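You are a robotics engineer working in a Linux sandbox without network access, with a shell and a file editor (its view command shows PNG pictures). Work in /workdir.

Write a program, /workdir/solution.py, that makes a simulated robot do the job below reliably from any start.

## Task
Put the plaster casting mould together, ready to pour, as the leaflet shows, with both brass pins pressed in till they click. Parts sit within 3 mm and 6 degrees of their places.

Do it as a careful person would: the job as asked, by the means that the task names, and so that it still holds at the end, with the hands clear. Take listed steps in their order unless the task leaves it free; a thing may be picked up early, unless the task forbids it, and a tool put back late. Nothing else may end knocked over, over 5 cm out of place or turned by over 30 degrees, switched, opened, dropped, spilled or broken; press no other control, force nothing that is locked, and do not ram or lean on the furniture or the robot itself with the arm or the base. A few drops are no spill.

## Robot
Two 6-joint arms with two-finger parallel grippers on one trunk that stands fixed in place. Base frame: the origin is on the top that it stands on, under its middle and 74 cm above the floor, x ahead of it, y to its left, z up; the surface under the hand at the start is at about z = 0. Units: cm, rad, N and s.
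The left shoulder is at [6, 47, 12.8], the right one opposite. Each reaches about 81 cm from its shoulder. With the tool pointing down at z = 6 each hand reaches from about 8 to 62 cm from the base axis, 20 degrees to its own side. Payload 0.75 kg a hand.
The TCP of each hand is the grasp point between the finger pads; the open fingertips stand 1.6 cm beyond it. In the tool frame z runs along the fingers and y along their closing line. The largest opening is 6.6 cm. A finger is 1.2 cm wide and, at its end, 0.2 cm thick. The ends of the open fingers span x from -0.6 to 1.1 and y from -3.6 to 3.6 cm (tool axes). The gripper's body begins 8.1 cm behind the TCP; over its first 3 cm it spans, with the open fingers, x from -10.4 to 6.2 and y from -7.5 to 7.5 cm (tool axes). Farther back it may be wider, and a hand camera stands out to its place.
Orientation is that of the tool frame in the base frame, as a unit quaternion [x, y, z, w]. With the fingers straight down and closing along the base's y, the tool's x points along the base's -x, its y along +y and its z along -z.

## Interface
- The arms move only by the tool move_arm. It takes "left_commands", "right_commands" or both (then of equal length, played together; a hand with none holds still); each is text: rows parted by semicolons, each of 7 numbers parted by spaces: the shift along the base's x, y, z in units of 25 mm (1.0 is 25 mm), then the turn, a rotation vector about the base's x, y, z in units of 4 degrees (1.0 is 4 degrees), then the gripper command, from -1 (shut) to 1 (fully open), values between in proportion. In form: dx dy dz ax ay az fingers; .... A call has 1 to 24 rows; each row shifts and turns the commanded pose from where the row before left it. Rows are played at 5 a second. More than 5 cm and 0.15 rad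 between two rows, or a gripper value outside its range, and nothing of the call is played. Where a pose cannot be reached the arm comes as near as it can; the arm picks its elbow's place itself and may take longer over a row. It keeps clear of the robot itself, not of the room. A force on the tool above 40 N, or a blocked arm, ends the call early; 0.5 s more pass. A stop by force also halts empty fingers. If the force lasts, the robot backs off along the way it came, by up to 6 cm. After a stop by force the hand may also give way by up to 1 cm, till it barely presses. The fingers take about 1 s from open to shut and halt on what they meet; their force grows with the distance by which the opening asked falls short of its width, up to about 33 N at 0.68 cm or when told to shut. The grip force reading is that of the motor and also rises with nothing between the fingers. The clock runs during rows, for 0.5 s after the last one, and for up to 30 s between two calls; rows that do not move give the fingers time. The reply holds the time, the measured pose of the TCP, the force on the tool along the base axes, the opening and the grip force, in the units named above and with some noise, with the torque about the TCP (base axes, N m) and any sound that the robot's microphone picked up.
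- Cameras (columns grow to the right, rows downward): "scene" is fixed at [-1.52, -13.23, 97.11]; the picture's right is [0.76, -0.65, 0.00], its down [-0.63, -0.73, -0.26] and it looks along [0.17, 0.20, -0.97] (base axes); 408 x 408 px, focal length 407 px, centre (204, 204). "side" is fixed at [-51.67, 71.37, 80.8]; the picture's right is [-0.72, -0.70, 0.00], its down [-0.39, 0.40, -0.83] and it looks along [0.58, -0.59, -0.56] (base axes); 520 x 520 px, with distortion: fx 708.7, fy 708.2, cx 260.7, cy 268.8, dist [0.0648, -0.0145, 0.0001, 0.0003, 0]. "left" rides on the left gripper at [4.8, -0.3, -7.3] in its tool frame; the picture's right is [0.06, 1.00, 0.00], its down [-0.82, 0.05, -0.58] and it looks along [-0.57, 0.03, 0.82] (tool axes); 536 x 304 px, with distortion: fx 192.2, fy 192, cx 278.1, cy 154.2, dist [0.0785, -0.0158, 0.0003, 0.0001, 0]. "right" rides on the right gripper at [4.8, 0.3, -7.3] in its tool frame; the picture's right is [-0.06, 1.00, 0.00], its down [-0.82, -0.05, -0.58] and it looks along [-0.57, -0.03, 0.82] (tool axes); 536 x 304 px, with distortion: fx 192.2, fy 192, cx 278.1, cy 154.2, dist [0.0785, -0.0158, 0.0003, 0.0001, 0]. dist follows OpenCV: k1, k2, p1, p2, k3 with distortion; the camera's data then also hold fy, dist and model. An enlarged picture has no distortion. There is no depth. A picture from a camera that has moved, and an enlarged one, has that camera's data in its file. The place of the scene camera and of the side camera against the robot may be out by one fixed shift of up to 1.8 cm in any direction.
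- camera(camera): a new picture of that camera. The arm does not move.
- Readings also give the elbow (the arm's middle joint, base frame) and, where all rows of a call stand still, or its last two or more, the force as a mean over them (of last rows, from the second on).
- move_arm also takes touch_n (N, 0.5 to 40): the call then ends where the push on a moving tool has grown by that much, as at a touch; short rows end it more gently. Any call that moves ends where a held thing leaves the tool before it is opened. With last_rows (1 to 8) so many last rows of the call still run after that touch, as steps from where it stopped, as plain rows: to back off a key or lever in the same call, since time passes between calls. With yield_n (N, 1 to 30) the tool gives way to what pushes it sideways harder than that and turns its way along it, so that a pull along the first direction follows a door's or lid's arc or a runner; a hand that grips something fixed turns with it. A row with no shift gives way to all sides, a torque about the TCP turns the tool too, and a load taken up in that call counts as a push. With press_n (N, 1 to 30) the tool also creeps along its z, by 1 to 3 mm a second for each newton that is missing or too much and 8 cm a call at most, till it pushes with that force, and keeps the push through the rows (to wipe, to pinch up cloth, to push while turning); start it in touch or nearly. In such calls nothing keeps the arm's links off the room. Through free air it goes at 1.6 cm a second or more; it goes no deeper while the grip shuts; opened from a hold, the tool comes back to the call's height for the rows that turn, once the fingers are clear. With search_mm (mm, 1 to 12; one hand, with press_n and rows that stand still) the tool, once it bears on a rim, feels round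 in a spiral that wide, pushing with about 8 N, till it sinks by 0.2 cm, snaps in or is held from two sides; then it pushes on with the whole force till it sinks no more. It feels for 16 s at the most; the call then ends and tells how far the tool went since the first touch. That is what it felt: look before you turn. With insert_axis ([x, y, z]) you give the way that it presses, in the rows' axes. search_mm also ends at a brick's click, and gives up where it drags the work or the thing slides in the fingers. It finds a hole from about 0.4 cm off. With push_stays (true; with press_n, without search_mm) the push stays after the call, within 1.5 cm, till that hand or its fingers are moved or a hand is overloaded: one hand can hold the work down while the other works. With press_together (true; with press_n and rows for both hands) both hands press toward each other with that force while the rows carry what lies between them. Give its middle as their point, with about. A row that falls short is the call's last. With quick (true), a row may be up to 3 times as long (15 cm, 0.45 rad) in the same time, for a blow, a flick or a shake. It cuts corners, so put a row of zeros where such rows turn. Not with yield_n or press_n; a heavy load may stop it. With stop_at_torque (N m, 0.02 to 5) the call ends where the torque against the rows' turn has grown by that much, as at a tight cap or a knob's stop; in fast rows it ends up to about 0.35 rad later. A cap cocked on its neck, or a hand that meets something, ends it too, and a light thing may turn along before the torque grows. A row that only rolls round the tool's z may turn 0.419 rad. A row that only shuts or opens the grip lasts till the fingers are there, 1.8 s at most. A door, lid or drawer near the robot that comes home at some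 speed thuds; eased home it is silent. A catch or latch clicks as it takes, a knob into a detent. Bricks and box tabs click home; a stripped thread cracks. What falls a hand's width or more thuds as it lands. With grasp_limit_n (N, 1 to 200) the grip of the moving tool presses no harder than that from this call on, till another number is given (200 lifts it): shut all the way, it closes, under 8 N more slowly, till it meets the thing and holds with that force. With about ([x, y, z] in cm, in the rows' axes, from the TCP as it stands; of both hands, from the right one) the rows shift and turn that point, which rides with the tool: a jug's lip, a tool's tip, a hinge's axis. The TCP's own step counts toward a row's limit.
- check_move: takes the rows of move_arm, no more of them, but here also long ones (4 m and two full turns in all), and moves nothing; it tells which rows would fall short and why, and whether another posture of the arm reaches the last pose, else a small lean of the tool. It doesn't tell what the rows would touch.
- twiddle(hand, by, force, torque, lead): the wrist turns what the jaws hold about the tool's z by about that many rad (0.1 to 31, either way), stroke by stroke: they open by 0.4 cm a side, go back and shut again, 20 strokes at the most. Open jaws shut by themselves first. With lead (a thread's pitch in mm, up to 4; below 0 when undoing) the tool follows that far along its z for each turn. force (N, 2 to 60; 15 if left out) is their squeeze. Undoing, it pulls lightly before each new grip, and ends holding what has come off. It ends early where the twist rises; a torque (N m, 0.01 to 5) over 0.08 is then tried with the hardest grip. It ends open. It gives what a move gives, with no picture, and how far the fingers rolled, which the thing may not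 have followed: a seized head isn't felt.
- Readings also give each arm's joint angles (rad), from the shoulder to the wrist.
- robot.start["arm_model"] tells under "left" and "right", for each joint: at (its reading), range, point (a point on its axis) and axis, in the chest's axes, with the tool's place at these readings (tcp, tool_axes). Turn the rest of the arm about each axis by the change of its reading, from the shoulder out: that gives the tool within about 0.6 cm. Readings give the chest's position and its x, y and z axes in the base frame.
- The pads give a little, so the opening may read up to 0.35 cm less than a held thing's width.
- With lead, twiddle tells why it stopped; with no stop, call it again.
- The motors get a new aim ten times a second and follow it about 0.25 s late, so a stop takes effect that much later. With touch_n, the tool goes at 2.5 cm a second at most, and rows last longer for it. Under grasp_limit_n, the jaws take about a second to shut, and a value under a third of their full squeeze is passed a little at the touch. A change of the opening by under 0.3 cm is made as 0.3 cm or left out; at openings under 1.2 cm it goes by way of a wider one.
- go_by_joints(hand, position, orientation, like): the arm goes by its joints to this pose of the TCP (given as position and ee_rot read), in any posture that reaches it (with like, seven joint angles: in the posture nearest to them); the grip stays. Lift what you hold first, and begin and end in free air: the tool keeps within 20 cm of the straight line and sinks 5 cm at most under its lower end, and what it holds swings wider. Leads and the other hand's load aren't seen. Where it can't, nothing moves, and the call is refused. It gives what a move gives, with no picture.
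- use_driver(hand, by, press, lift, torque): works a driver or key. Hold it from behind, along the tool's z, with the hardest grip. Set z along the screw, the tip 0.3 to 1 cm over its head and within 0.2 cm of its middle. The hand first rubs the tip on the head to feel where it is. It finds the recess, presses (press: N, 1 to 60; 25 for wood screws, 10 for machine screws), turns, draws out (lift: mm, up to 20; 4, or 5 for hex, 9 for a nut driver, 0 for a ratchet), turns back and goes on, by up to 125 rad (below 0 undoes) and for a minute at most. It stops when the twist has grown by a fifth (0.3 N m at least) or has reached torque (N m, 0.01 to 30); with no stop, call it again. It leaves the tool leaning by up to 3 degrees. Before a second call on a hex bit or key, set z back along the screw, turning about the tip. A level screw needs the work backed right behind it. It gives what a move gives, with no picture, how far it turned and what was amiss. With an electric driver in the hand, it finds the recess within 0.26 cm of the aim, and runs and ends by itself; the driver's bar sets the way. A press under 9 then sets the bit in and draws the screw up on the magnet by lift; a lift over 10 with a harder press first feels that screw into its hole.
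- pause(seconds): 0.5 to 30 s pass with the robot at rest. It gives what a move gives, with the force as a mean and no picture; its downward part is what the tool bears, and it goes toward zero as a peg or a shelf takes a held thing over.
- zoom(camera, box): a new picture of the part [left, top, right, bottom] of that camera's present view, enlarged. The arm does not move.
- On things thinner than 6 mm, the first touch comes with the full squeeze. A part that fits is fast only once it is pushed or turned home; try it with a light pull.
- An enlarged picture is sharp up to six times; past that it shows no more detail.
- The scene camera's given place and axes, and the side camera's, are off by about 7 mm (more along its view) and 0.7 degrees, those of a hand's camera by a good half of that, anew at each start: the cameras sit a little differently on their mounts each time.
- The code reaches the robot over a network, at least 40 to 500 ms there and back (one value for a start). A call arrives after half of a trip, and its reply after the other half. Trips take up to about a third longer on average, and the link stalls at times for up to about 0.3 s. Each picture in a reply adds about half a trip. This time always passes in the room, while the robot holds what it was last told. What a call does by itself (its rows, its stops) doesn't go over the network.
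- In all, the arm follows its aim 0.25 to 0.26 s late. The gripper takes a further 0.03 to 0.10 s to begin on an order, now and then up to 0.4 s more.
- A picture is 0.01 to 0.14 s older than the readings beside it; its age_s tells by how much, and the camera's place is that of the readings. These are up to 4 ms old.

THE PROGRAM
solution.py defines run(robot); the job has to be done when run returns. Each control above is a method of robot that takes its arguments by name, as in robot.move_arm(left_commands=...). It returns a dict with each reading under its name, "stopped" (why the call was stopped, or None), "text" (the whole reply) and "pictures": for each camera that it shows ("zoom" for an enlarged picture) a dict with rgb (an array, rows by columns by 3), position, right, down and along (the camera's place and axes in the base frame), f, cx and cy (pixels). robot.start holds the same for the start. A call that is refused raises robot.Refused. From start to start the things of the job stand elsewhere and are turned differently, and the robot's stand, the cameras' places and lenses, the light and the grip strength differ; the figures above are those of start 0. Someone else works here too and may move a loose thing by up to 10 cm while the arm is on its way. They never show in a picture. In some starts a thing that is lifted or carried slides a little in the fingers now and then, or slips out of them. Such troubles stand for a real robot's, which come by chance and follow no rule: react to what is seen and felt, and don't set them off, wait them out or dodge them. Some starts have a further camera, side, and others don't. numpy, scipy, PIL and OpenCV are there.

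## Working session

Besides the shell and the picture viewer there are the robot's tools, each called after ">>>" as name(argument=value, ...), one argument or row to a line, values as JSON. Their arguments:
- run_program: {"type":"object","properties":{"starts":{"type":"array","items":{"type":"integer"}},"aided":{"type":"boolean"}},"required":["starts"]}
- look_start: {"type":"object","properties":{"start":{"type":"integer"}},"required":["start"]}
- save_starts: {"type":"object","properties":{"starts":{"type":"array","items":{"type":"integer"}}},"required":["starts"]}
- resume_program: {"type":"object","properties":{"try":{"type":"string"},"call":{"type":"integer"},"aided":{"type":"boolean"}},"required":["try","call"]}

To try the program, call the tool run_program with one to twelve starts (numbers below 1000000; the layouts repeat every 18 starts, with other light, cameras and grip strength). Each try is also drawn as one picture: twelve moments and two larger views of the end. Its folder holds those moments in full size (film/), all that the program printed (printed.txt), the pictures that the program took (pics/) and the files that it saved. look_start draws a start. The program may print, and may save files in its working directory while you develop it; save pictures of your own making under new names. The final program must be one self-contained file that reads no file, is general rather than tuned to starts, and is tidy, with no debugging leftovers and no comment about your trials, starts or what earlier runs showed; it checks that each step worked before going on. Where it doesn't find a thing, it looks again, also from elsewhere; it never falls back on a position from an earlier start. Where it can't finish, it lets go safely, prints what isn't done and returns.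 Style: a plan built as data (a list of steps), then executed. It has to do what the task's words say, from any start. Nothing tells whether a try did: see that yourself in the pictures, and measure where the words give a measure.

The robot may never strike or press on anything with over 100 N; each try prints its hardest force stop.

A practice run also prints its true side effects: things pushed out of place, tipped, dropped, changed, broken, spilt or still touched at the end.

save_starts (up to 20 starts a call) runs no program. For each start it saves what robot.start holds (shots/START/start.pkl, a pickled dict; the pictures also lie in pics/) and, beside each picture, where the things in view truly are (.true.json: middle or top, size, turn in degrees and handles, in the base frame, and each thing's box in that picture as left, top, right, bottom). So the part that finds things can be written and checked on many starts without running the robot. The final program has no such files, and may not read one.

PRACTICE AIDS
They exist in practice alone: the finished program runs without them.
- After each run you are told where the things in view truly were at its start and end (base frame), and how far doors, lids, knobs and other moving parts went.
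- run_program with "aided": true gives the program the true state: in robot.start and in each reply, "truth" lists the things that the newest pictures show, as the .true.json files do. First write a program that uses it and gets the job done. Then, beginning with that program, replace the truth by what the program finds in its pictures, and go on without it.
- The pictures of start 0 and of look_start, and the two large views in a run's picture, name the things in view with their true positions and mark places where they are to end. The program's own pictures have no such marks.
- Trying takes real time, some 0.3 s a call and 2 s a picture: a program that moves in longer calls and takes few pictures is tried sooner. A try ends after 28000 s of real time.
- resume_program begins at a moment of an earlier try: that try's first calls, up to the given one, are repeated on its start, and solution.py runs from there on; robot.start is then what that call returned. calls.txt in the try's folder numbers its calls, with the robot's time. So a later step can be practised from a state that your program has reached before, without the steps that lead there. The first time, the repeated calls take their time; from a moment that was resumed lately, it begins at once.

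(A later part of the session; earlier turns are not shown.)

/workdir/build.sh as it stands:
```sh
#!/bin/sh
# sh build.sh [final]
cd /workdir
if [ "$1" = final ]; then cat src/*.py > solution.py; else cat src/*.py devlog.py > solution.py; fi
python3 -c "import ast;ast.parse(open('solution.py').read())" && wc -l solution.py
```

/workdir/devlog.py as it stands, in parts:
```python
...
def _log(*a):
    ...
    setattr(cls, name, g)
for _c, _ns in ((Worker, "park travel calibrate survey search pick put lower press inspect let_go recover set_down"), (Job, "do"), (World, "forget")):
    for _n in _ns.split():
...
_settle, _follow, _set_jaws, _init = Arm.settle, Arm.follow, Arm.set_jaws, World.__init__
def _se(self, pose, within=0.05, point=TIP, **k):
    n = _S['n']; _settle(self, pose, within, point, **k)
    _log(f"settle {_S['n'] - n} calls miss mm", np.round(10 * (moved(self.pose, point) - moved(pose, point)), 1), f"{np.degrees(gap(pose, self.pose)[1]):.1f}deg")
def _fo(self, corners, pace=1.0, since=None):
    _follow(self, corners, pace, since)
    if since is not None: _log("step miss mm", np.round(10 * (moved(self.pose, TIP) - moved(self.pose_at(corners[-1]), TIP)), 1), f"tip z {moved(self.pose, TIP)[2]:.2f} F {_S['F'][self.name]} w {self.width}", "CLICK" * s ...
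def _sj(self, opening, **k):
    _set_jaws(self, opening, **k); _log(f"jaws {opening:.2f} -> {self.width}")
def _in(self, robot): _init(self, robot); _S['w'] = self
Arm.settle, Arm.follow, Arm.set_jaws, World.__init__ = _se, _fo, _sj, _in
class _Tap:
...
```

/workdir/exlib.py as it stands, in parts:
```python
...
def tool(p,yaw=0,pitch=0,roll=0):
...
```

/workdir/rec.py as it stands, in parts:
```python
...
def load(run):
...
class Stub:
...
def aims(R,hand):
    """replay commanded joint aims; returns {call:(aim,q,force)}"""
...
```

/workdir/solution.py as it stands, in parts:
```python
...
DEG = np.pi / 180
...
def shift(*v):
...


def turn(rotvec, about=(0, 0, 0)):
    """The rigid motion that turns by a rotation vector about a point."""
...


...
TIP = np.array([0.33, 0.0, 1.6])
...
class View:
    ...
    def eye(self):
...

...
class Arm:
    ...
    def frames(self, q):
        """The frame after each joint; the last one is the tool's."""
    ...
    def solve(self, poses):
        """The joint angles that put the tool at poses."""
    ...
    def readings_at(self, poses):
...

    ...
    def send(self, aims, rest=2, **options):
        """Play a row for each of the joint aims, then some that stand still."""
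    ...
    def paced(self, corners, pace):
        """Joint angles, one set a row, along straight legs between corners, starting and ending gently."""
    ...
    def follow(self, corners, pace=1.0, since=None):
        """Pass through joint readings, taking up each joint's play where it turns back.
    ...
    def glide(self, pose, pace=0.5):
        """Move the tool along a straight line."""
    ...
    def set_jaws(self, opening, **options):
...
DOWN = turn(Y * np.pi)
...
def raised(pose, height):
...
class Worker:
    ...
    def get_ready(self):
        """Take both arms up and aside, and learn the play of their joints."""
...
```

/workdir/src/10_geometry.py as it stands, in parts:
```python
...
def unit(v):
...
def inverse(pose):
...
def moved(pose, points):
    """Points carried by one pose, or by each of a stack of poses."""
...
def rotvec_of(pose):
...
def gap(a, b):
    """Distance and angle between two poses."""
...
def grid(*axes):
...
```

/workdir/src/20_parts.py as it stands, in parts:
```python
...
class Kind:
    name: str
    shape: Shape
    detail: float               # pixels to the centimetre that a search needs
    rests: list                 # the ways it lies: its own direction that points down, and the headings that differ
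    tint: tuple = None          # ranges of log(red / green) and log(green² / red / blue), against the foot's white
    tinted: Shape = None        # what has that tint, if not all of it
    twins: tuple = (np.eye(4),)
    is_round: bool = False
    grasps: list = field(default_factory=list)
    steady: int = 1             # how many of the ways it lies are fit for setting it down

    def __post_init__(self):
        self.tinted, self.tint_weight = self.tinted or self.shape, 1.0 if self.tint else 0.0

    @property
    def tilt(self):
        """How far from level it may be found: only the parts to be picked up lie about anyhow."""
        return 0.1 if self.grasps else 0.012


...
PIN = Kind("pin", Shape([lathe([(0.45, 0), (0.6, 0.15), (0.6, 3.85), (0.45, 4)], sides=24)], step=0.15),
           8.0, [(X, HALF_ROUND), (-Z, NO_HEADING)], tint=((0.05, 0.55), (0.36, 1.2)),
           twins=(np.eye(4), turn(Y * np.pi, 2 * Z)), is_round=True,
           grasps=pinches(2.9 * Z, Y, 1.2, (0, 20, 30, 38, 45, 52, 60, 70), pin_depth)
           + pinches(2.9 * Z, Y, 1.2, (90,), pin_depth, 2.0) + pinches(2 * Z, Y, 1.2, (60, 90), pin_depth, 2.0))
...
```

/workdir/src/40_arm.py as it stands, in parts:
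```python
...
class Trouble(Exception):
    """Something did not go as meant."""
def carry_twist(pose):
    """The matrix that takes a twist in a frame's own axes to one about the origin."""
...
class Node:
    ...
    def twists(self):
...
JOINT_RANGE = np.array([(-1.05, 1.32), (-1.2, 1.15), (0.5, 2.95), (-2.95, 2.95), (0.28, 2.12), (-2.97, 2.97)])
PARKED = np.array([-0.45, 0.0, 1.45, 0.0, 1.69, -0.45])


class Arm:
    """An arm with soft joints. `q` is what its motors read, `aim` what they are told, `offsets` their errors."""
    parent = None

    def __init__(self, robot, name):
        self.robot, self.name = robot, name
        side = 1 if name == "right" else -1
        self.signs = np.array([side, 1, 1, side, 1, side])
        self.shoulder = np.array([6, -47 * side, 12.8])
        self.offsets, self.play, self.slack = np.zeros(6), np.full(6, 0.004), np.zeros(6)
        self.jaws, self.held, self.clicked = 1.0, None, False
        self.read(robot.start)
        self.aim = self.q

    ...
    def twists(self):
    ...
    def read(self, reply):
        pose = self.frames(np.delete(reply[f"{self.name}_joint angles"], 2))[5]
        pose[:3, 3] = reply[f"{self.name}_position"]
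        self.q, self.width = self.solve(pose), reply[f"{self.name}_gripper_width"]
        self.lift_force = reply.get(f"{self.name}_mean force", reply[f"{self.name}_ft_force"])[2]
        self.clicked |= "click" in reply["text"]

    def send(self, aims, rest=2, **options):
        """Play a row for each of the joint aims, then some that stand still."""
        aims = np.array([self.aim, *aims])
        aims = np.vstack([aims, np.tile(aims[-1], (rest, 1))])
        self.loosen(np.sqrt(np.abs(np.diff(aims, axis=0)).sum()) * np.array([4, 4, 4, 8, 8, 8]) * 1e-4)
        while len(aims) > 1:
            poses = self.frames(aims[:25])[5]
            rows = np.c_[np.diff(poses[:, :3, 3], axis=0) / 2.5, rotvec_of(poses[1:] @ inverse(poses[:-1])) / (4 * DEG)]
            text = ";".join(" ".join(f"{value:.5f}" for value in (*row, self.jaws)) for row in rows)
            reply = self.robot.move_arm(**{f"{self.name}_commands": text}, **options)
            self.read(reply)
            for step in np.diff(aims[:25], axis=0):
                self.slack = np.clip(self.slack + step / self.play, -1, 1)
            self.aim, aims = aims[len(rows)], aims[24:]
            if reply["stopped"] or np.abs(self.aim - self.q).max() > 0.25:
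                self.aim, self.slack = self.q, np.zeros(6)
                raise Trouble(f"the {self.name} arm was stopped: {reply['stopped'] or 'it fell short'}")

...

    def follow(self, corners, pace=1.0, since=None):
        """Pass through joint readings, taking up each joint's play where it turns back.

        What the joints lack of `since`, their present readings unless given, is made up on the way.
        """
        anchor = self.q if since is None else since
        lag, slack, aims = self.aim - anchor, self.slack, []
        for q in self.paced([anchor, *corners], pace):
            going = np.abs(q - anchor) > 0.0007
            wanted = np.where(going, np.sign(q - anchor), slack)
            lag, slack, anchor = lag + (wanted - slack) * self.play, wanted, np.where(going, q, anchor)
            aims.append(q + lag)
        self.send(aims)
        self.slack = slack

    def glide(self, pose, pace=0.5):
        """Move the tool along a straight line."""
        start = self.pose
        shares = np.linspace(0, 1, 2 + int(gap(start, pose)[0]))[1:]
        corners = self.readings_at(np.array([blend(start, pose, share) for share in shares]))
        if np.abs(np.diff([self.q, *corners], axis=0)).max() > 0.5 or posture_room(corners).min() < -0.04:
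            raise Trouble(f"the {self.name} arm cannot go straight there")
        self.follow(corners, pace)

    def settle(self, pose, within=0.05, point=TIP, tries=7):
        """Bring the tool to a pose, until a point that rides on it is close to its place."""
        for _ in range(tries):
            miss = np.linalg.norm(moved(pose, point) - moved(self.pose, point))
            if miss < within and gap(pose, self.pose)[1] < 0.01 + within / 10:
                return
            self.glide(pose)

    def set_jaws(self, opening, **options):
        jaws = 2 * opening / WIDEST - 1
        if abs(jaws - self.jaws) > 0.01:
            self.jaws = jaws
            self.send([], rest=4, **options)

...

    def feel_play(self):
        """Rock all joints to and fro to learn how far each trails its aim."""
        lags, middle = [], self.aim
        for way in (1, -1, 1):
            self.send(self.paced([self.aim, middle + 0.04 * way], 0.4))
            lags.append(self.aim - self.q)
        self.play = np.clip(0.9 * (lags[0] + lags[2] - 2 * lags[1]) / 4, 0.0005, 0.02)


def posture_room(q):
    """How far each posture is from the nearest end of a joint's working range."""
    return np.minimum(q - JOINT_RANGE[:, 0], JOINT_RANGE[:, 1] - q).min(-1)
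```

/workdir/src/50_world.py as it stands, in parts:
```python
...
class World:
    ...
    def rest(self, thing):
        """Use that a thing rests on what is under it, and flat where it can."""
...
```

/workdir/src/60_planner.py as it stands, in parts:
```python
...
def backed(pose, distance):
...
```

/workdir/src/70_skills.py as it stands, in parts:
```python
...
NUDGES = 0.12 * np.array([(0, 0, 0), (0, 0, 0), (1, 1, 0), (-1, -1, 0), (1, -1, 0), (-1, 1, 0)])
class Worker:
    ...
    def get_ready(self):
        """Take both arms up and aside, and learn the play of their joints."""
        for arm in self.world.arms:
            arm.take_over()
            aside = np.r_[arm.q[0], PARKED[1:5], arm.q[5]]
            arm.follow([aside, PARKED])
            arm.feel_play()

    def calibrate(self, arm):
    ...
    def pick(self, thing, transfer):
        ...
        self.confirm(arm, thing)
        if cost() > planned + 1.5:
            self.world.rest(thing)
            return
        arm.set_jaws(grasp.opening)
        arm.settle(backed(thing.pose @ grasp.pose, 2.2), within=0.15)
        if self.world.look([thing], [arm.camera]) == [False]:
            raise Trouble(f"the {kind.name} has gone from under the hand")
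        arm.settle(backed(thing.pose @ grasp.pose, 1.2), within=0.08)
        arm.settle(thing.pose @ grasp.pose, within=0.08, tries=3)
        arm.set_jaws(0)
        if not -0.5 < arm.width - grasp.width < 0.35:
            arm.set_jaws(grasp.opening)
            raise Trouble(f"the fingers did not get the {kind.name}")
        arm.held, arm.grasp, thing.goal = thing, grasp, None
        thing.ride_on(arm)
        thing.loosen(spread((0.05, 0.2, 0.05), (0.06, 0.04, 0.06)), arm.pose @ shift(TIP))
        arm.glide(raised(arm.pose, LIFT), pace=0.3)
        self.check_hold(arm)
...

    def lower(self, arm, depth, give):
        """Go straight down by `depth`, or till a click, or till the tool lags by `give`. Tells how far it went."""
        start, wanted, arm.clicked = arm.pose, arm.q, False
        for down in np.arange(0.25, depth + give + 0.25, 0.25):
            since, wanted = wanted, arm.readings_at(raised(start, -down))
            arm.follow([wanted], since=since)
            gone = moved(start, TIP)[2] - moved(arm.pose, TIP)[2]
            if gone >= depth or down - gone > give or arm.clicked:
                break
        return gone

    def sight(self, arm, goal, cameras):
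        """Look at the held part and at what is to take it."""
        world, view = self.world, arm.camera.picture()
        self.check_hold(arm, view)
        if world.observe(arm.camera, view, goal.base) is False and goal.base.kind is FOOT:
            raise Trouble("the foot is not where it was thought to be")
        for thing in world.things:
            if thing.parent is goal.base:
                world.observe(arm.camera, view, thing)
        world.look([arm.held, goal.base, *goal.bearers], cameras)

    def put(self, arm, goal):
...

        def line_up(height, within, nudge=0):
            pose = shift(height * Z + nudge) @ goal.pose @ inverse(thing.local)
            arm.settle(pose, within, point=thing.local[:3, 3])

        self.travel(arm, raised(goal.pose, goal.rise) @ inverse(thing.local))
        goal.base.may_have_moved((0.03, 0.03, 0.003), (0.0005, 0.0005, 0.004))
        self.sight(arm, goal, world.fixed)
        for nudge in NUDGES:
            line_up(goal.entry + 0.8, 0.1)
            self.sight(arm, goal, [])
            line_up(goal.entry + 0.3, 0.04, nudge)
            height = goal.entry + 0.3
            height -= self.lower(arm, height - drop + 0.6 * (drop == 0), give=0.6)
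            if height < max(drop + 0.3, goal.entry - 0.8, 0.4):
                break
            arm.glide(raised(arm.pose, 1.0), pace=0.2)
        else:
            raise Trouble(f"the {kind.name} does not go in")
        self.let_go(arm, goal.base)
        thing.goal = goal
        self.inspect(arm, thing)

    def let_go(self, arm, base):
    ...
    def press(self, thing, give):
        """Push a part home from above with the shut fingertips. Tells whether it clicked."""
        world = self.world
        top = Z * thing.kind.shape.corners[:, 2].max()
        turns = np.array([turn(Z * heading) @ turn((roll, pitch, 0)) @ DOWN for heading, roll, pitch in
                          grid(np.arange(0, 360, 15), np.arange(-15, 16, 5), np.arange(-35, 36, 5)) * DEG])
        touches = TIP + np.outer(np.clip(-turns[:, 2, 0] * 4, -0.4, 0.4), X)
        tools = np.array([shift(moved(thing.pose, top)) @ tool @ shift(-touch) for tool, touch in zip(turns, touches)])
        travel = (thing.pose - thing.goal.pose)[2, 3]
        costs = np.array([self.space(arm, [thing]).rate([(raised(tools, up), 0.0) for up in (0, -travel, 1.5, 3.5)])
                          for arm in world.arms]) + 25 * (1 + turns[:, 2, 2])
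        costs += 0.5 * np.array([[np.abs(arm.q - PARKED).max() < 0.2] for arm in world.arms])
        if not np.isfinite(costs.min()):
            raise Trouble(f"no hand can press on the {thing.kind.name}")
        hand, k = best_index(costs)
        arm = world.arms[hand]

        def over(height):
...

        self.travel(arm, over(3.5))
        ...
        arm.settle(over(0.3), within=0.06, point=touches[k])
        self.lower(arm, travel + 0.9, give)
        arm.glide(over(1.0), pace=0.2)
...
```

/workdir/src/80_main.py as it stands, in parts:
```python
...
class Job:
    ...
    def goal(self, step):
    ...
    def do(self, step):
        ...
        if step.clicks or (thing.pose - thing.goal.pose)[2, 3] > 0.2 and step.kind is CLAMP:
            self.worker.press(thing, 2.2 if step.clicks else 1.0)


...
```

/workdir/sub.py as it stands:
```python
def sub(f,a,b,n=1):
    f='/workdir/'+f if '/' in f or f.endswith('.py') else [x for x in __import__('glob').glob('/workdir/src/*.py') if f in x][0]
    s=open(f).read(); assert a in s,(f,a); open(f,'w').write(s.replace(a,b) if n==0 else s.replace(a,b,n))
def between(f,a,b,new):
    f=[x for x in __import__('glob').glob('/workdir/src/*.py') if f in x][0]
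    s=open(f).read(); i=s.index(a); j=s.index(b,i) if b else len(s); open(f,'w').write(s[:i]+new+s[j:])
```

```bash
cd /workdir && python3 -c "
import json
for s in (3,6):
  for t in json.load(open(f'shots/{s}/pics/000_scene.true.json'))['things']: print(s,t['name'],t.get('middle',t.get('top')),t['size'],t.get('turn'))
"; cat dev.py | head -30
```

```text
3 mould foot None [15.6, 13.2, 2.8] None
3 mould half None [7.0, 12.3, 10.2] None
3 seam clamp None [3.1, 1.8, 4.0] None
3 mould half None [7.0, 12.3, 10.2] None
3 seam clamp None [3.1, 1.8, 4.0] None
3 plaster collar None [5.4, 5.4, 3.2] None
3 slip funnel None [5.6, 5.3, 4.8] None
3 locating pin None [1.2, 1.2, 4.0] None
3 locating pin None [1.2, 1.2, 4.0] None
3 mould leaflet None [42.0, 19.3, 26.5] None
3 mould ware board None [68.0, 26.0, 3.8] None
import glob,pickle,sys,os
for _f in sorted(glob.glob('/workdir/src/*.py')): exec(compile(open(_f).read(),_f,'exec'))
np.set_printoptions(precision=2,suppress=True,linewidth=200)
def draw(view,items,screens=(),col=(0,255,0),im=None,k=1):
    if im is None:
        im=np.ascontiguousarray(view.rgb[...,::-1]); im=np.clip(im*(150/np.percentile(im,90)),0,255).astype(np.uint8)
        if k!=1: im=cv2.resize(im,None,fx=k,fy=k,interpolation=cv2.INTER_CUBIC)
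    if items:
        e=expected_edges(view,items,screens)
        for p in (e.pixels+.5)*k-.5: cv2.circle(im,(int(p[0]*16),int(p[1]*16)),10,col,-1,cv2.LINE_AA,4)
    return im
def sheet(ims,path,cols=4,size=400):
    out=[]
    for im in ims:
        s=size/max(im.shape[:2]); im=cv2.resize(im,None,fx=s,fy=s,interpolation=cv2.INTER_AREA if s<1 else cv2.INTER_CUBIC); out.append(im)
    h=max(i.shape[0] for i in out); w=max(i.shape[1] for i in out)
    S=np.zeros((h*((len(out)+cols-1)//cols),w*cols,3),np.uint8)
    for k,im in enumerate(out): S[k//cols*h:k//cols*h+im.shape[0],k%cols*w:k%cols*w+im.shape[1]]=im
    cv2.imwrite(path,S)
def dataset():
    for d in sorted(glob.glob('/workdir/runs/00[78]_*')): yield d,pickle.load(open(d+'/log.pkl','rb'))
def align2d(view,items,cm=3.0,res=10):
    c=moved(items[0][1],items[0][0].centre); s=res/view.pixels_per_cm(c); v=view.cut((0,0),view.size,s); r=int(cm*res)
    maps=np.pad(heading_maps(v),((0,0),(r,r),(r,r))); e=expected_edges(v,items); e.pixels=e.pixels+r
    sc=slide(maps,e,r); i,j=np.unravel_index(sc.argmax(),sc.shape)
    return shift(view.pose[:3,:2]@np.array([j-r,i-r])/res),sc.max()Traceback (most recent call last):
  File "<string>", line 4, in <module>
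    for t in json.load(open(f'shots/{s}/pics/000_scene.true.json'))['things']: print(s,t['name'],t.get('middle',t.get('top')),t['size'],t.get('turn'))
                                                                                                                              ~^^^^^^^^
KeyError: 'size'
```

```bash
cd /workdir && python3 -c "
import json
for s in (3,):
  for t in json.load(open(f'shots/{s}/pics/000_scene.true.json'))['things']: print({k:v for k,v in t.items() if 'box' not in k})
" | cut -c1-200
```

```text
{'name': 'mould foot', 'centre': [15.0, -2.5, 2.6], 'size': [15.6, 13.2, 2.8], 'yaw': -90.0, 'tilt': 0, 'foot_top_z': [1.2, 4.0]}
{'name': 'mould half', 'centre': [10.1, -27.1, 6.3], 'size': [7.0, 12.3, 10.2], 'yaw': -30.0, 'tilt': 0, 'foot_top_z': [1.2, 11.4]}
{'name': 'seam clamp', 'centre': [30.0, 33.5, 2.0], 'size': [3.1, 1.8, 4.0], 'yaw': -68.0, 'tilt': 0, 'foot_top_z': [0.0, 4.0]}
{'name': 'mould half', 'centre': [14.8, 26.3, 6.3], 'size': [7.0, 12.3, 10.2], 'yaw': 145.0, 'tilt': 0, 'foot_top_z': [1.2, 11.4]}
{'name': 'seam clamp', 'centre': [28.2, 24.8, 3.2], 'size': [3.1, 1.8, 4.0], 'yaw': -82.0, 'tilt': 0, 'foot_top_z': [1.2, 5.2]}
{'name': 'plaster collar', 'centre': [33.5, -3.5, 2.4], 'size': [5.4, 5.4, 3.2], 'yaw': 82.0, 'tilt': 19, 'foot_top_z': [-0.1, 4.9]}
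{'name': 'slip funnel', 'centre': [29.0, -26.1, 3.6], 'size': [5.6, 5.3, 4.8], 'yaw': -161.0, 'tilt': 0, 'foot_top_z': [1.2, 6.0]}
{'name': 'locating pin', 'centre': [13.4, -12.6, 1.8], 'size': [1.2, 1.2, 4.0], 'yaw': 161.0, 'tilt': 90, 'foot_top_z': [1.0, 2.5]}
{'name': 'locating pin', 'centre': [16.0, -16.4, 1.8], 'size': [1.2, 1.2, 4.0], 'yaw': 175.0, 'tilt': 90, 'foot_top_z': [1.0, 2.5]}
{'name': 'mould leaflet', 'centre': [49.6, 2.7, 13.3], 'size': [42.0, 19.3, 26.5], 'yaw': -89.0, 'tilt': 0, 'foot_top_z': [0.0, 26.5]}
{'name': 'mould ware board', 'centre': [19.0, -2.5, 1.9], 'size': [68.0, 26.0, 3.8], 'yaw': -90.0, 'tilt': 0, 'foot_top_z': [0.0, 3.8]}
{'name': 'blue towel', 'centre': [37.7, 44.1, 1.9], 'corners': [[26.1, 51.4, 0.5], [27.3, 41.0, 1.1], [48.4, 37.6, 0.2], [44.5, 52.5, 1.2]], 'top_z': 5.9, 'own_corners': [[43.4, 52.3, 0.1], [48.4, 37.
{'name': 'teal t-shirt', 'centre': [31.8, -51.5, 3.5], 'corners': [[20.9, -44.6, 0.3], [32.9, -62.8, 1.0], [42.6, -57.3, 0.4], [34.0, -42.5, 1.2]], 'top_z': 12.9, 'own_corners': [[23.8, -50.9, 0.2], [
```

```bash
cd /workdir && cat > ex6.py <<'E'
def _exp(robot):
    w=Worker(robot); w.get_ready(); arm=w.world.arms[0]
    for spot,lean in (((23,-19,1.2),0),((42,-29,0),50)):
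        rot=turn(Z*0.5)@turn(-Y*lean*DEG)@DOWN
        P=shift(spot)@rot@shift(-TIP)
        arm.follow([arm.readings_at(raised(P,16))]); arm.set_jaws(0); arm.glide(raised(P,3)); arm.glide(raised(P,1.5))
        for k in range(24):
            arm.send([arm.solve(raised(arm.frames(arm.aim)[5],-0.25))],rest=3)
            if arm.lift_force>18: break
        _log('contact',_S['n'])
        base=arm.aim.copy()
        for j,d in enumerate((0.02,0.015,0.015,0.05,0.03,0.05)):
            for s in (1,-1,0):
                arm.send([base+s*d*np.eye(6)[j]],rest=3)
        _log('done',_S['n'])
        arm.send(arm.paced([arm.aim,arm.readings_at(raised(P,5)),arm.readings_at(raised(P,16))],0.5))
_run=_exp
E
cat src/*.py devlog.py ex6.py > solution.py
```

```text
(no output)
```

>>> run_program(
  starts=[3,21],
  aided=true,
)

```text
start 3: the program ran to its end; ended at 80 s after 42 calls; force stops 0; side effects: none; picture: runs/014_start3/film.png
truly, at the start (base frame, cm): mould foot middle [15.0, -2.5, 2.6], turned -90.0 degrees; mould half middle [10.1, -27.1, 6.3], turned -30.0 degrees; seam clamp middle [30.0, 33.5, 2.0], turned -68.0 degrees; mould half middle [14.8, 26.3, 6.3], turned 145.0 degrees; seam clamp middle [28.2, 24.8, 3.2], turned -82.0 degrees; plaster collar middle [33.5, -3.5, 2.4], turned 82.0 degrees; slip funnel middle [29.0, -26.1, 3.6], turned -161.0 degrees; locating pin middle [13.4, -12.6, 1.8], turned 161.0 degrees; locating pin middle [16.0, -16.4, 1.8], turned 175.0 degrees; mould leaflet middle [49.6, 2.7, 13.3], turned -89.0 degrees; mould ware board middle [19.0, -2.5, 1.9], turned -90.0 degrees; blue towel middle [37.7, 44.1, 1.9], its own corners [[43.4, 52.3, 0.1], [48.4, 37.6, 0.2], [38.8, 36.6, 2.9], [26.3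, 48.1, 0.1]], 25% lying open; teal t-shirt middle [31.8, -51.5, 3.5], its own corners (two of the hem, then the upper outer ends) [[23.8, -50.9, 0.2], [31.7, -48.9, 0.1], [33.6, -61.3, 0.1], [25.8, -44.1, 0.3]], the middle of its top edge [41.1, -56.7, 0.2], 18% lying open
truly, at the end (base frame, cm): mould foot middle [15.0, -2.5, 2.6], turned -90.0 degrees; mould half middle [10.2, -27.0, 6.3], turned -30.0 degrees; seam clamp middle [30.0, 33.5, 2.0], turned -68.0 degrees; mould half middle [14.8, 26.3, 6.3], turned 145.0 degrees; seam clamp middle [28.2, 24.8, 3.2], turned -82.0 degrees; plaster collar middle [33.5, -3.5, 2.4], turned 82.0 degrees; slip funnel middle [29.0, -26.1, 3.6], turned -161.0 degrees; locating pin middle [13.4, -12.6, 1.8], turned 161.0 degrees; locating pin middle [16.0, -16.4, 1.8], turned 175.0 degrees; blue towel middle [37.7, 44.1, 1.9], its own corners [[43.4, 52.3, 0.1], [48.4, 37.6, 0.2], [38.8, 36.6, 2.9], [26.3, 48.1, 0.1]], 25% lying open; teal t-shirt middle [31.8, -51.5, 3.5], its own corners (two of the hem, then the upper outer ends) [[23.8, -50.9, 0.2], [31.7, -48.9, 0.1], [33.6, -61.3, 0.1], [25.8, -44.1, 0.3]], the middle of its top edge [41.1, -56.7, 0.2], 18% lying open; mould leaflet middle [49.6, 2.7, 13.3], turned -89.0 degrees; mould ware board middle [19.0, -2.5, 1.9], turned -90.0 degrees
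Traceback (most recent call last):
  File "solution.py", line 1965, in run
    try: _run(_Tap(robot))
         ~~~~^^^^^^^^^^^^^
  File "solution.py", line 1976, in _exp
    arm.follow([arm.readings_at(raised(P,16))]); arm.set_jaws(0); arm.glide(raised(P,3)); arm.glide(raised(P,1.5))
                                                                  ~~~~~~~~~^^^^^^^^^^^^^
  File "solution.py", line 912, in glide
    raise Trouble(f"the {self.name} arm cannot go straight there")
<run_path>.Trouble: the right arm cannot go straight there

calls 42 t 80 cpu 0 []

start 21: the program ran to its end; ended at 81 s after 42 calls; force stops 0; side effects: none; picture: runs/014_start21/film.png
truly, at the start (base frame, cm): mould foot middle [15.0, -2.5, 2.6], turned -90.0 degrees; mould half middle [10.1, -27.1, 6.3], turned -30.0 degrees; seam clamp middle [30.0, 33.5, 2.0], turned -68.0 degrees; mould half middle [14.8, 26.3, 6.3], turned 145.0 degrees; seam clamp middle [28.2, 24.8, 3.2], turned -82.0 degrees; plaster collar middle [33.5, -3.5, 2.4], turned 82.0 degrees; slip funnel middle [29.0, -26.1, 3.6], turned -161.0 degrees; locating pin middle [13.4, -12.6, 1.8], turned 161.0 degrees; locating pin middle [15.9, -16.4, 1.8], turned 175.0 degrees; mould leaflet middle [49.6, 2.7, 13.3], turned -89.0 degrees; mould ware board middle [19.0, -2.5, 1.9], turned -90.0 degrees; blue towel middle [37.7, 44.1, 1.9], its own corners [[43.4, 52.3, 0.1], [48.4, 37.6, 0.2], [38.8, 36.6, 2.9], [26.3, 48.1, 0.1]], 25% lying open; teal t-shirt middle [31.8, -51.5, 3.5], its own corners (two of the hem, then the upper outer ends) [[23.8, -50.9, 0.2], [31.7, -48.9, 0.1], [33.6, -61.3, 0.1], [25.8, -44.2, 0.3]], the middle of its top edge [41.1, -56.7, 0.2], 18% lying open
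truly, at the end (base frame, cm): mould foot middle [15.0, -2.5, 2.6], turned -90.0 degrees; mould half middle [10.2, -27.1, 6.3], turned -30.0 degrees; seam clamp middle [30.0, 33.5, 2.0], turned -68.0 degrees; mould half middle [14.8, 26.3, 6.3], turned 145.0 degrees; seam clamp middle [28.2, 24.8, 3.2], turned -82.0 degrees; plaster collar middle [33.5, -3.5, 2.4], turned 82.0 degrees; slip funnel middle [29.0, -26.1, 3.6], turned -161.0 degrees; locating pin middle [13.4, -12.6, 1.8], turned 161.0 degrees; locating pin middle [16.0, -16.4, 1.8], turned 175.0 degrees; blue towel middle [37.7, 44.1, 1.9], its own corners [[43.4, 52.3, 0.1], [48.4, 37.6, 0.2], [38.8, 36.6, 2.9], [26.3, 48.1, 0.1]], 25% lying open; teal t-shirt middle [31.8, -51.5, 3.5], its own corners (two of the hem, then the upper outer ends) [[23.8, -50.9, 0.2], [31.7, -48.9, 0.1], [33.6, -61.3, 0.1], [25.8, -44.2, 0.3]], the middle of its top edge [41.1, -56.7, 0.2], 18% lying open; mould leaflet middle [49.6, 2.7, 13.3], turned -89.0 degrees; mould ware board middle [19.0, -2.5, 1.9], turned -90.0 degrees
Traceback (most recent call last):
  File "solution.py", line 1965, in run
    try: _run(_Tap(robot))
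         ~~~~^^^^^^^^^^^^^
  File "solution.py", line 1976, in _exp
    arm.follow([arm.readings_at(raised(P,16))]); arm.set_jaws(0); arm.glide(raised(P,3)); arm.glide(raised(P,1.5))
                                                                  ~~~~~~~~~^^^^^^^^^^^^^
  File "solution.py", line 912, in glide
    raise Trouble(f"the {self.name} arm cannot go straight there")
<run_path>.Trouble: the right arm cannot go straight there

calls 42 t 81 cpu 0 []
```

```bash
cd /workdir && cat > t15.py <<'E'
from rec import *
for run in sys.argv[1:]:
  R=load(run); hand='right'
  A=aims(R,hand); a=Arm(Stub(R),hand); rows=[]
  for i,(aim,q,F,P,M) in A.items():
    if i<14: continue
    r=R[i][2]; a.q=q; T=carry_twist(shift(-M[:3,3]))@a.twists(); T[:3]/=100
    tq=np.array(r[hand+'_torque']); tau=-T.T@np.r_[F,tq]
    if run==sys.argv[1]: print(i,np.round((aim-q)*1e3).astype(int),'F',np.round(F,1),tq,'tau',np.round(tau,2),np.round(moved(M,TIP),2))
    if F[2]>8: rows.append(np.r_[aim-q,tau])
  rows=np.array(rows)
  for j in range(6):
    p=np.polyfit(rows[:,j],rows[:,6+j],1); print(j,np.round(p,2),'res',np.round(np.std(rows[:,6+j]-np.polyval(p,rows[:,j])),3),'sd',np.round(rows[:,6+j].std(),3))
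E
python3 t15.py 014_start3 014_start21
```

```text
14 [-6 -3 -3 -1  0  1] F [0.2 1.2 2.3] [-0.08  0.   -0.02] tau [-0.12  0.8   0.92 -0.05  0.15 -0.02] [ 22.89 -19.03   2.65]
15 [-5 -6  0 -1 -2  4] F [-0.1  1.4  2.4] [-0.11 -0.01 -0.03] tau [-0.24  0.79  0.91 -0.1   0.14 -0.03] [ 22.94 -19.02   2.38]
16 [-3 -6  0 -1 -2  5] F [-0.3  1.3  2.4] [-0.1   0.   -0.04] tau [-0.26  0.79  0.86 -0.13  0.11 -0.04] [ 22.99 -19.05   2.14]
17 [-3 -5 -1 -1 -3  4] F [0.2 1.2 2.6] [-0.12  0.   -0.02] tau [-0.14  0.86  0.93 -0.04  0.11 -0.02] [ 22.95 -19.1    1.89]
18 [-3 -7  2 -1 -4  4] F [0.4 1.2 2.3] [-0.09  0.02 -0.01] tau [-0.09  0.8   0.93 -0.03  0.16 -0.01] [ 23.   -19.03   1.65]
19 [-2 -5  2 -1 -4  6] F [0.3 0.9 2.4] [-0.1   0.   -0.01] tau [-0.06  0.79  0.84  0.    0.11 -0.01] [ 23.03 -19.02   1.46]
20 [-3 -2  3 -1 -7  5] F [-0.1  1.2  7.4] [-0.17  0.09  0.  ] tau [-0.26  2.34  1.91 -0.12  0.   -0.  ] [ 23.   -19.03   1.31]
21 [ -3   4   4  -1 -13   5] F [-1.2 -1.2 14.2] [-0.25  0.19  0.04] tau [-0.16  4.22  2.36 -0.06 -0.64  0.04] [ 23.01 -19.03   1.3 ]
22 [ -3  10   7  -1 -21   5] F [-2.6 -2.9 21. ] [-0.39  0.28  0.06] tau [-0.27  6.08  2.92 -0.1  -1.25  0.06] [ 23.02 -19.03   1.3 ]
23 [ 15  10   7   2 -21   2] F [-0.4 -5.9 20.5] [-0.29  0.23  0.06] tau [ 0.84  5.89  2.36  0.42 -1.42  0.06] [ 23.01 -19.02   1.3 ]
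24 [-22  10   7  -3 -21   2] F [-5.4 -3.1 20.7] [-0.22  0.24  0.13] tau [-1.12  5.98  2.38 -0.46 -1.41  0.13] [ 23.02 -19.02   1.3 ]
25 [ -2  10   6  -3 -20   2] F [-3.  -2.9 20.2] [-0.37  0.24 -0.01] tau [-0.33  5.84  2.7  -0.18 -1.25 -0.01] [ 23.02 -19.02   1.3 ]
26 [ -2  25   7  -3 -20   1] F [-3.8 -5.2 27.8] [-0.36  0.36  0.02] tau [-0.19  8.05  3.48 -0.17 -1.78  0.02] [ 23.02 -19.01   1.29]
27 [ -2  -3   3  -3 -16   4] F [-0.9 -1.  13. ] [-0.24  0.25  0.04] tau [-0.13  3.83  2.21 -0.09 -0.58  0.04] [ 23.03 -19.02   1.31]
28 [ -2  13   3  -3 -14   4] F [-2.9 -2.9 19.6] [-0.29  0.24 -0.02] tau [-0.29  5.69  2.67 -0.21 -1.14 -0.02] [ 23.03 -19.01   1.31]
29 [-2 15 14 -3 -9  4] F [-1.3 -0.7 22.4] [-0.04  0.16  0.  ] tau [-0.24  7.14  4.61 -0.22 -0.34 -0.  ] [ 23.03 -19.02   1.31]
30 [ -3   9  -7  -1 -23   3] F [-6.7 -9.5 17.2] [-0.03  0.19  0.  ] tau [-0.25  4.39 -0.64 -0.23 -2.45 -0.  ] [ 23.03 -19.02   1.3 ]
31 [ -3  10   7  -1 -20   1] F [-3.5 -4.2 20. ] [-0.3   0.25  0.04] tau [-0.28  5.68  2.17 -0.14 -1.47  0.04] [ 23.03 -19.01   1.3 ]
32 [ 14   9   8  16 -21  -1] F [ 1.2 -6.8 21. ] [-0.36 -0.02  0.09] tau [ 1.45  6.15  2.63  0.88 -1.28  0.08] [ 23.04 -18.97   1.32]
33 [-20  10   6 -18 -17  -1] F [-6.5 -1.2 19. ] [-0.22  0.44 -0.05] tau [-1.58  5.44  2.33 -0.96 -1.25 -0.04] [ 23.04 -18.99   1.28]
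34 [ -4  11   5   2 -16   4] F [-2.7 -3.2 20.3] [-0.3   0.22  0.1 ] tau [-0.31  5.92  2.76 -0.06 -1.18  0.1 ] [ 23.05 -18.99   1.3 ]
35 [-3 10  6 -1 11  5] F [ 0.9  2.3 11.4] [ 0.07 -0.06  0.05] tau [-0.19  4.11  3.7  -0.03  0.58  0.05] [ 23.05 -18.99   1.31]
36 [ -2  13   2  -1 -42   5] F [-4.8 -8.5 26.4] [-0.56  0.4   0.11] tau [ 0.02  7.07  1.71  0.09 -2.58  0.11] [ 23.05 -18.99   1.3 ]
37 [ -2  14   1  -1 -10   1] F [-1.7 -2.3 20.2] [-0.36  0.26  0.13] tau [-0.22  5.96  3.2   0.01 -0.97  0.13] [ 23.06 -18.99   1.31]
38 [  0  14   1  -3 -10  14] F [-2.2 -4.3 18.7] [-0.21  0.09  0.18] tau [-0.05  5.48  2.3   0.19 -1.14  0.18] [ 23.08 -19.     1.31]
39 [ -3  14   1  -1  -8 -14] F [-2.8 -2.2 17.5] [-0.12  0.24 -0.13] tau [-0.28  5.24  2.59 -0.39 -0.85 -0.13] [ 23.07 -18.96   1.31]
40 [ -2  13   3  -1 -13   8] F [-3.1 -4.9 17.6] [-0.04  0.09  0.12] tau [-0.14  5.18  1.8   0.02 -1.21  0.12] [ 23.07 -18.98   1.31]
41 [  4 -21 -21  -3   3   7] F [-0.  -0.4 -3.5] [ 0.1  -0.04  0.04] tau [ 0.02 -1.02 -1.    0.03  0.05  0.04] [ 22.84 -19.39  15.92]
42 [ -2 -18  -2 -13  -8  12] F [4.7 3.  0.7] [-0.05  0.1   0.04] tau [-0.3  -0.1   1.6  -0.05  0.66  0.02] [ 42.27 -28.99  16.51]
0 [69.34 -0.02] res 0.179 sd 0.578
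1 [153.79   3.97] res 0.664 sd 1.014
2 [188.66   1.66] res 0.61 sd 0.975
3 [54.4  -0.02] res 0.164 sd 0.346
4 [60.84 -0.19] res 0.311 sd 0.662
5 [10.    0.02] res 0.048 sd 0.07
0 [66.31 -0.05] res 0.204 sd 0.507
1 [145.46   3.9 ] res 0.72 sd 1.14
2 [215.75   1.63] res 0.534 sd 1.025
3 [36.61 -0.03] res 0.154 sd 0.313
4 [58.63 -0.18] res 0.446 sd 0.744
5 [5.1  0.04] res 0.066 sd 0.068
```

```bash
cd /workdir && cat > t15.py <<'E'
from rec import *
rows=[]
for run in sys.argv[1:]:
  R=load(run); hand='right'
  A=aims(R,hand); a=Arm(Stub(R),hand)
  for i,(aim,q,F,P,M) in A.items():
    if i<14 or F[2]<6: continue
    r=R[i][2]; a.q=q; T=carry_twist(shift(-M[:3,3]))@a.twists(); T[:3]/=100; T0=T
    tq=np.array(r[hand+'_torque']); tau=-T.T@np.r_[F,tq]
    rows.append(np.r_[aim-q,1,tau,F,tq])
rows=np.array(rows); L=rows[:,:7]
x=np.linalg.lstsq(L,rows[:,7:],rcond=None)[0]; print(x.T); print((rows[:,7:]-L@x).std(0)); print(T0)
E
python3 t15.py 014_start3 014_start21
```

```text
[[  50.04   -0.71    0.08   32.18   -1.69    0.75   -0.05]
 [   9.03  155.88  105.05   -3.58  -56.56    3.17    2.52]
 [  14.17   38.05  188.25   -9.8    33.65  -11.52    1.8 ]
 [  20.77   -1.39   -1.45   29.33   -0.14   14.86   -0.02]
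 [   3.91  -45.94   65.69   -1.67   56.96   -7.89   -0.02]
 [  -2.9     0.62   -0.49    8.59   -0.86    9.83    0.01]
 [ 134.88 -119.06  191.55   90.41  108.2     4.98   -0.06]
 [ -53.21 -191.08  310.96  -87.49  189.82  -52.1     0.17]
 [  23.25  543.35  229.51  -13.73 -277.37   17.06    7.72]
 [  -1.5    -1.04   -6.12   -1.64    9.72   -1.49   -0.05]
 [   0.16    3.47    4.75   -9.11   -8.01   -5.28    0.04]
 [  -2.87    0.63   -0.42    8.81   -0.93    9.81    0.01]]
[0.1  0.26 0.39 0.08 0.17 0.04 0.68 0.91 0.9  0.08 0.06 0.04]
[[-0.29 -0.05 -0.21 -0.13 -0.11 -0.  ]
 [ 0.18 -0.08 -0.33  0.08 -0.17 -0.  ]
 [ 0.   -0.34 -0.24  0.   -0.01  0.  ]
 [ 0.   -0.85 -0.85  0.41 -0.85  0.01]
 [ 0.    0.53  0.53  0.66  0.53  0.02]
 [ 1.    0.    0.   -0.63  0.   -1.  ]]
```

```bash
cd /workdir && cat > t15.py <<'E'
from rec import *
R=load('013'); hand='right'
A=aims(R,hand); rows=[]; last=None
for i,(aim,q,F,P,M) in A.items():
    if last is not None and 73<=i and F[2]<3.3: rows.append(np.r_[aim-q,q-last]*1000)
    last=q
rows=np.array(rows)
for j in range(6):
    r=rows[np.abs(rows[:,6+j])>2.5]; s=np.sign(r[:,6+j]); o=[k for k in range(6) if k!=j]
    B=np.c_[s,np.ones(len(s))]; x=np.linalg.lstsq(B,r[:,j],rcond=None)[0]; print(j,len(r),x,np.round((r[:,j]-B@x).std(),1),end=' | ')
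    B=np.c_[B,r[:,o]]; x=np.linalg.lstsq(B,r[:,j],rcond=None)[0]; print(x[:2],np.insert(-x[2:],j,1),np.round((r[:,j]-B@x).std(),1),end=' | ')
    B=np.c_[s,np.ones(len(s)),r[:,6+j]]; x=np.linalg.lstsq(B,r[:,j],rcond=None)[0]; print(x,np.round((r[:,j]-B@x).std(),1))
E
python3 t15.py
```

```text
0 6 [5.08 0.3 ] 0.3 | [5.13 0.8 ] [ 1.    0.02 -0.01  0.06  0.04  0.02] 0.0 | [4.91 0.33 0.04] 0.3
1 40 [ 12.18 -19.78] 2.2 | [ 11.83 -21.39] [-0.04  1.    0.11 -0.04 -0.28  0.22] 1.6 | [ 10.64 -19.49   0.22] 2.0
2 55 [ 7.08 -9.98] 3.1 | [  6.92 -11.96] [ 0.25  0.12  1.   -0.15  0.45  0.1 ] 2.2 | [ 7.59 -9.96 -0.07] 3.1
3 38 [1.85 7.81] 2.2 | [1.78 8.07] [ 0.14  0.02 -0.01  1.    0.1   0.09] 2.0 | [ 2.69  7.75 -0.14] 2.1
4 35 [1.13 2.51] 1.9 | [0.7  0.46] [ 0.08 -0.01  0.11 -0.14  1.   -0.1 ] 1.7 | [0.73 2.51 0.07] 1.9
5 71 [2.82 0.85] 3.0 | [2.64 6.71] [-0.06 -0.05 -0.14  0.48 -0.23  1.  ] 2.4 | [ 4.02  0.96 -0.14] 2.9
```

```bash
cd /workdir
cat > e1.py <<'E'
from sub import *
sub('40_','''PARKED = np.array([-0.45, 0.0, 1.45, 0.0, 1.69, -0.45])
''','''PARKED = np.array([-0.45, 0.0, 1.45, 0.0, 1.69, -0.45])
PLAY = np.array([5, 11, 7, 1.6, 1.6, 3]) * 1e-3
SAG = np.array([0, -15, -9, 0, 0, 0]) * 1e-3
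STIFFNESS = np.array([70, 220, 200, 35, 70, 10]) * 100.0
''')
sub('40_','''    """An arm with soft joints. `q` is what its motors read, `aim` what they are told, `offsets` their errors."""''',
'''    """An arm with soft joints. `q` is what its motors read, `aim` what they are told, `offsets` their errors.

    `leads` tells how far its aim must lead each joint before it moves, backward and forward.
    """''')
sub('40_','''        self.offsets, self.play, self.slack = np.zeros(6), np.full(6, 0.004), np.zeros(6)
        self.jaws, self.held, self.clicked = 1.0, None, False''','''        self.offsets, self.leads, self.ways = np.zeros(6), SAG + np.outer((-1, 1), PLAY), np.zeros(6)
        self.jaws, self.held, self.clicked = 1.0, None, False''')
sub('40_','''        self.lift_force = reply.get(f"{self.name}_mean force", reply[f"{self.name}_ft_force"])[2]''','''        self.force = np.array(reply.get(f"{self.name}_mean force", reply[f"{self.name}_ft_force"]))''')
sub('40_','''            for step in np.diff(aims[:25], axis=0):
                self.slack = np.clip(self.slack + step / self.play, -1, 1)
''','')
sub('40_','self.aim, self.slack = self.q, np.zeros(6)','self.aim = self.q')
between('40_','    def follow(self','    def glide(','''    def follow(self, corners, pace=1.0):
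        """Pass through joint readings in free air, and learn from the end how far the aims must lead."""
        start, anchor, ways, aims = self.q, self.q, np.zeros(6), []
        for q in self.paced([start, *corners], pace):
            going = np.abs(q - anchor) > 0.0007
            ways, anchor = np.where(going, np.sign(q - anchor), ways), np.where(going, q, anchor)
            aims.append(q + self.lead(ways))
        self.send(aims)
        error, went = (aims[-1] - self.q) - self.lead(ways), self.q - start
        error = self.aim - self.q - np.where(ways > 0, *self.leads[::-1])
        if np.abs(went).max() > 0.15:
            self.leads += error * (ways != 0)
        else:
            self.leads += [ways < 0, ways > 0] * np.where(went * ways > 0.001, 0.6, 1.0) * error
        play = np.clip((self.leads[1] - self.leads[0]) / 2, 0.3 * PLAY, 2 * PLAY)
        self.leads = np.clip(self.leads.mean(0), SAG - 0.03, SAG + 0.03) + np.outer((-1, 1), play)
        self.ways = np.where(ways != 0, ways, self.ways)

    def lead(self, ways):
        """By how much the aims must lead the joints to move them in these directions, or to leave them at rest."""
        return np.select([ways < 0, ways > 0], self.leads, np.clip(self.aim - self.q, *self.leads))

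''')
sub('40_','''        error, went = (aims[-1] - self.q) - self.lead(ways), self.q - start
        error = self.aim - self.q - np.where(ways > 0, *self.leads[::-1])''','''        error, went = self.aim - self.q - self.lead(ways), self.q - start''')
between('40_','    def settle(self','    def set_jaws(','''    def slopes_at(self, point):
        """How each joint shifts and turns a point that rides on the tool."""
        return carry_twist(shift(-moved(self.pose, point))) @ self.twists()

    def settle(self, pose, within, point=TIP):
        """Bring the tool to a pose, trimming with as few joints as will do, since each that moves may overshoot."""
        if gap(pose, self.pose)[0] > 0.3 or gap(pose, self.pose)[1] > 0.03:
            self.glide(pose)
        weights = 1 / np.array([within, within, 1.5 * within, *[0.008 + within / 15] * 3])
        for _ in range(8):
            miss = weights * np.r_[moved(pose, point) - moved(self.pose, point), rotvec_of(pose @ inverse(self.pose))]
            if miss @ miss < 1.5:
                return
            slopes, used = weights[:, None] * self.slopes_at(point), grid(*[(0, 1)] * 6)[1:]
            steps = np.linalg.pinv(slopes * used[:, None]) @ miss
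            risks = used * np.where(steps * self.ways > 0, 0.001, 0.003) * np.linalg.norm(slopes, axis=0)
            self.follow([self.q + steps[np.argmin(np.sum((steps @ slopes.T - miss) ** 2 + risks ** 2, axis=1))]])

    def push(self, way, depth, limit, point=TIP):
        """Go along a direction by `depth`, or till a click, or till a force of `limit` gets the tool no farther.

        Tells how far it went, and leaves the arm at ease.
        """
        start, first, gone, force, self.clicked = self.pose, self.q, 0.0, 0.0, False
        ways = self.readings_at(shift(min(depth, 1.0) * way) @ start) - first
        lead = self.lead(ways * (np.abs(ways) > 0.001))
        while gone < depth - 0.07 and force <= limit and not self.clicked and np.linalg.norm(self.force) < 34:
            ahead = self.readings_at(shift(min(gone + 0.22, depth) * way) @ start)
            self.send([ahead + lead + force * way @ self.slopes_at(point)[:3] / STIFFNESS])
            before, gone = gone, way @ (moved(self.pose, point) - moved(start, point))
            force = max(force + 3.0 * (gone - before < 0.06) - 3.0 * (gone - before > 0.3), 0.0)
        if force:
            self.send([self.q + self.leads.mean(0)])
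        return gone

''')
between('40_','''
    def feel_play(self):''','''

def posture_room''','')
sub('70_','''        """Take both arms up and aside, and learn the play of their joints."""''','''        """Take both arms up and aside."""''')
sub('70_','''            arm.feel_play()
''','')
sub('70_','''        arm.settle(backed(thing.pose @ grasp.pose, 1.2), within=0.08)
        arm.settle(thing.pose @ grasp.pose, within=0.08, tries=3)
''','''        arm.settle(backed(thing.pose @ grasp.pose, 1.0), within=0.09)
        way = (thing.pose @ grasp.pose - arm.pose)[:3, 3] - kind.feel_down * Z
        arm.push(unit(way), np.linalg.norm(way), limit=2)
''')
sub('20_','''    steady: int = 1 ''','''    feel_down: float = 0.0      # how much deeper than a grasp says the fingertips feel for the table
    steady: int = 1 ''')
sub('20_','''turn(Y * np.pi, 2 * Z)), is_round=True,''','''turn(Y * np.pi, 2 * Z)), is_round=True, feel_down=0.25,''')
between('70_','    def lower(self','    def sight(','')
between('70_','''        for nudge in NUDGES:''','''        self.let_go(arm, goal.base)''','''        for nudge in NUDGES:
            line_up(goal.entry + 0.8, 0.12)
            self.sight(arm, goal, [])
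            line_up(goal.entry + 0.3, 0.055, nudge)
            height = (thing.pose - goal.pose)[2, 3]
            height -= arm.push(-Z, height - drop + 0.6 * (drop == 0), 5, thing.local[:3, 3])
            if height < max(drop + 0.3, goal.entry - 0.35):
                break
            arm.glide(raised(arm.pose, 1.0), pace=0.2)
        else:
            raise Trouble(f"the {kind.name} does not go in")
        if kind is PIN and height > drop + 0.1:
            arm.push(-Z, height - drop, 25, thing.local[:3, 3])
            self.sight(arm, goal, [])
''')
sub('70_','''        self.lower(arm, travel + 0.9, give)''','''        arm.push(-Z, travel + 0.9, give, touches[k])''')
sub('80_','2.2 if step.clicks else 1.0','33 if step.clicks else 12')
s=open('devlog.py').read()
s=s.replace('put lower press','put press').replace('''def _se(self, pose, within=0.05, point=TIP, **k):''','''def _se(self, pose, within, point=TIP, **k):''')
i=s.index('def _fo('); j=s.index('def _sj(')
s=s[:i]+'''_push, _send = Arm.push, Arm.send
def _pu(self, way, depth, limit, point=TIP):
    _S['push'] = (moved(self.pose, point), point, []); r = _push(self, way, depth, limit, point)
    _log(f"push {depth:.2f} lim {limit} -> {r:.2f}", "CLICK" * self.clicked, " ".join(_S['push'][2])); _S['push'] = None; return r
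def _sn(self, *a, **k):
    _send(self, *a, **k)
    if _S.get('push'):
        p0, point, out = _S['push']; d = 10 * (moved(self.pose, point) - p0); out.append("%.0f,%.0f,%.1f|%.0f,%.0f,%.0f" % (*d, *self.force))
'''+s[j:]
s=s.replace('Arm.settle, Arm.follow, Arm.set_jaws, World.__init__ = _se, _fo, _sj, _in','Arm.settle, Arm.push, Arm.send, Arm.set_jaws, World.__init__ = _se, _pu, _sn, _sj, _in')
open('devlog.py','w').write(s)
E
python3 e1.py && sh build.sh
```

```text
1997 solution.py
```

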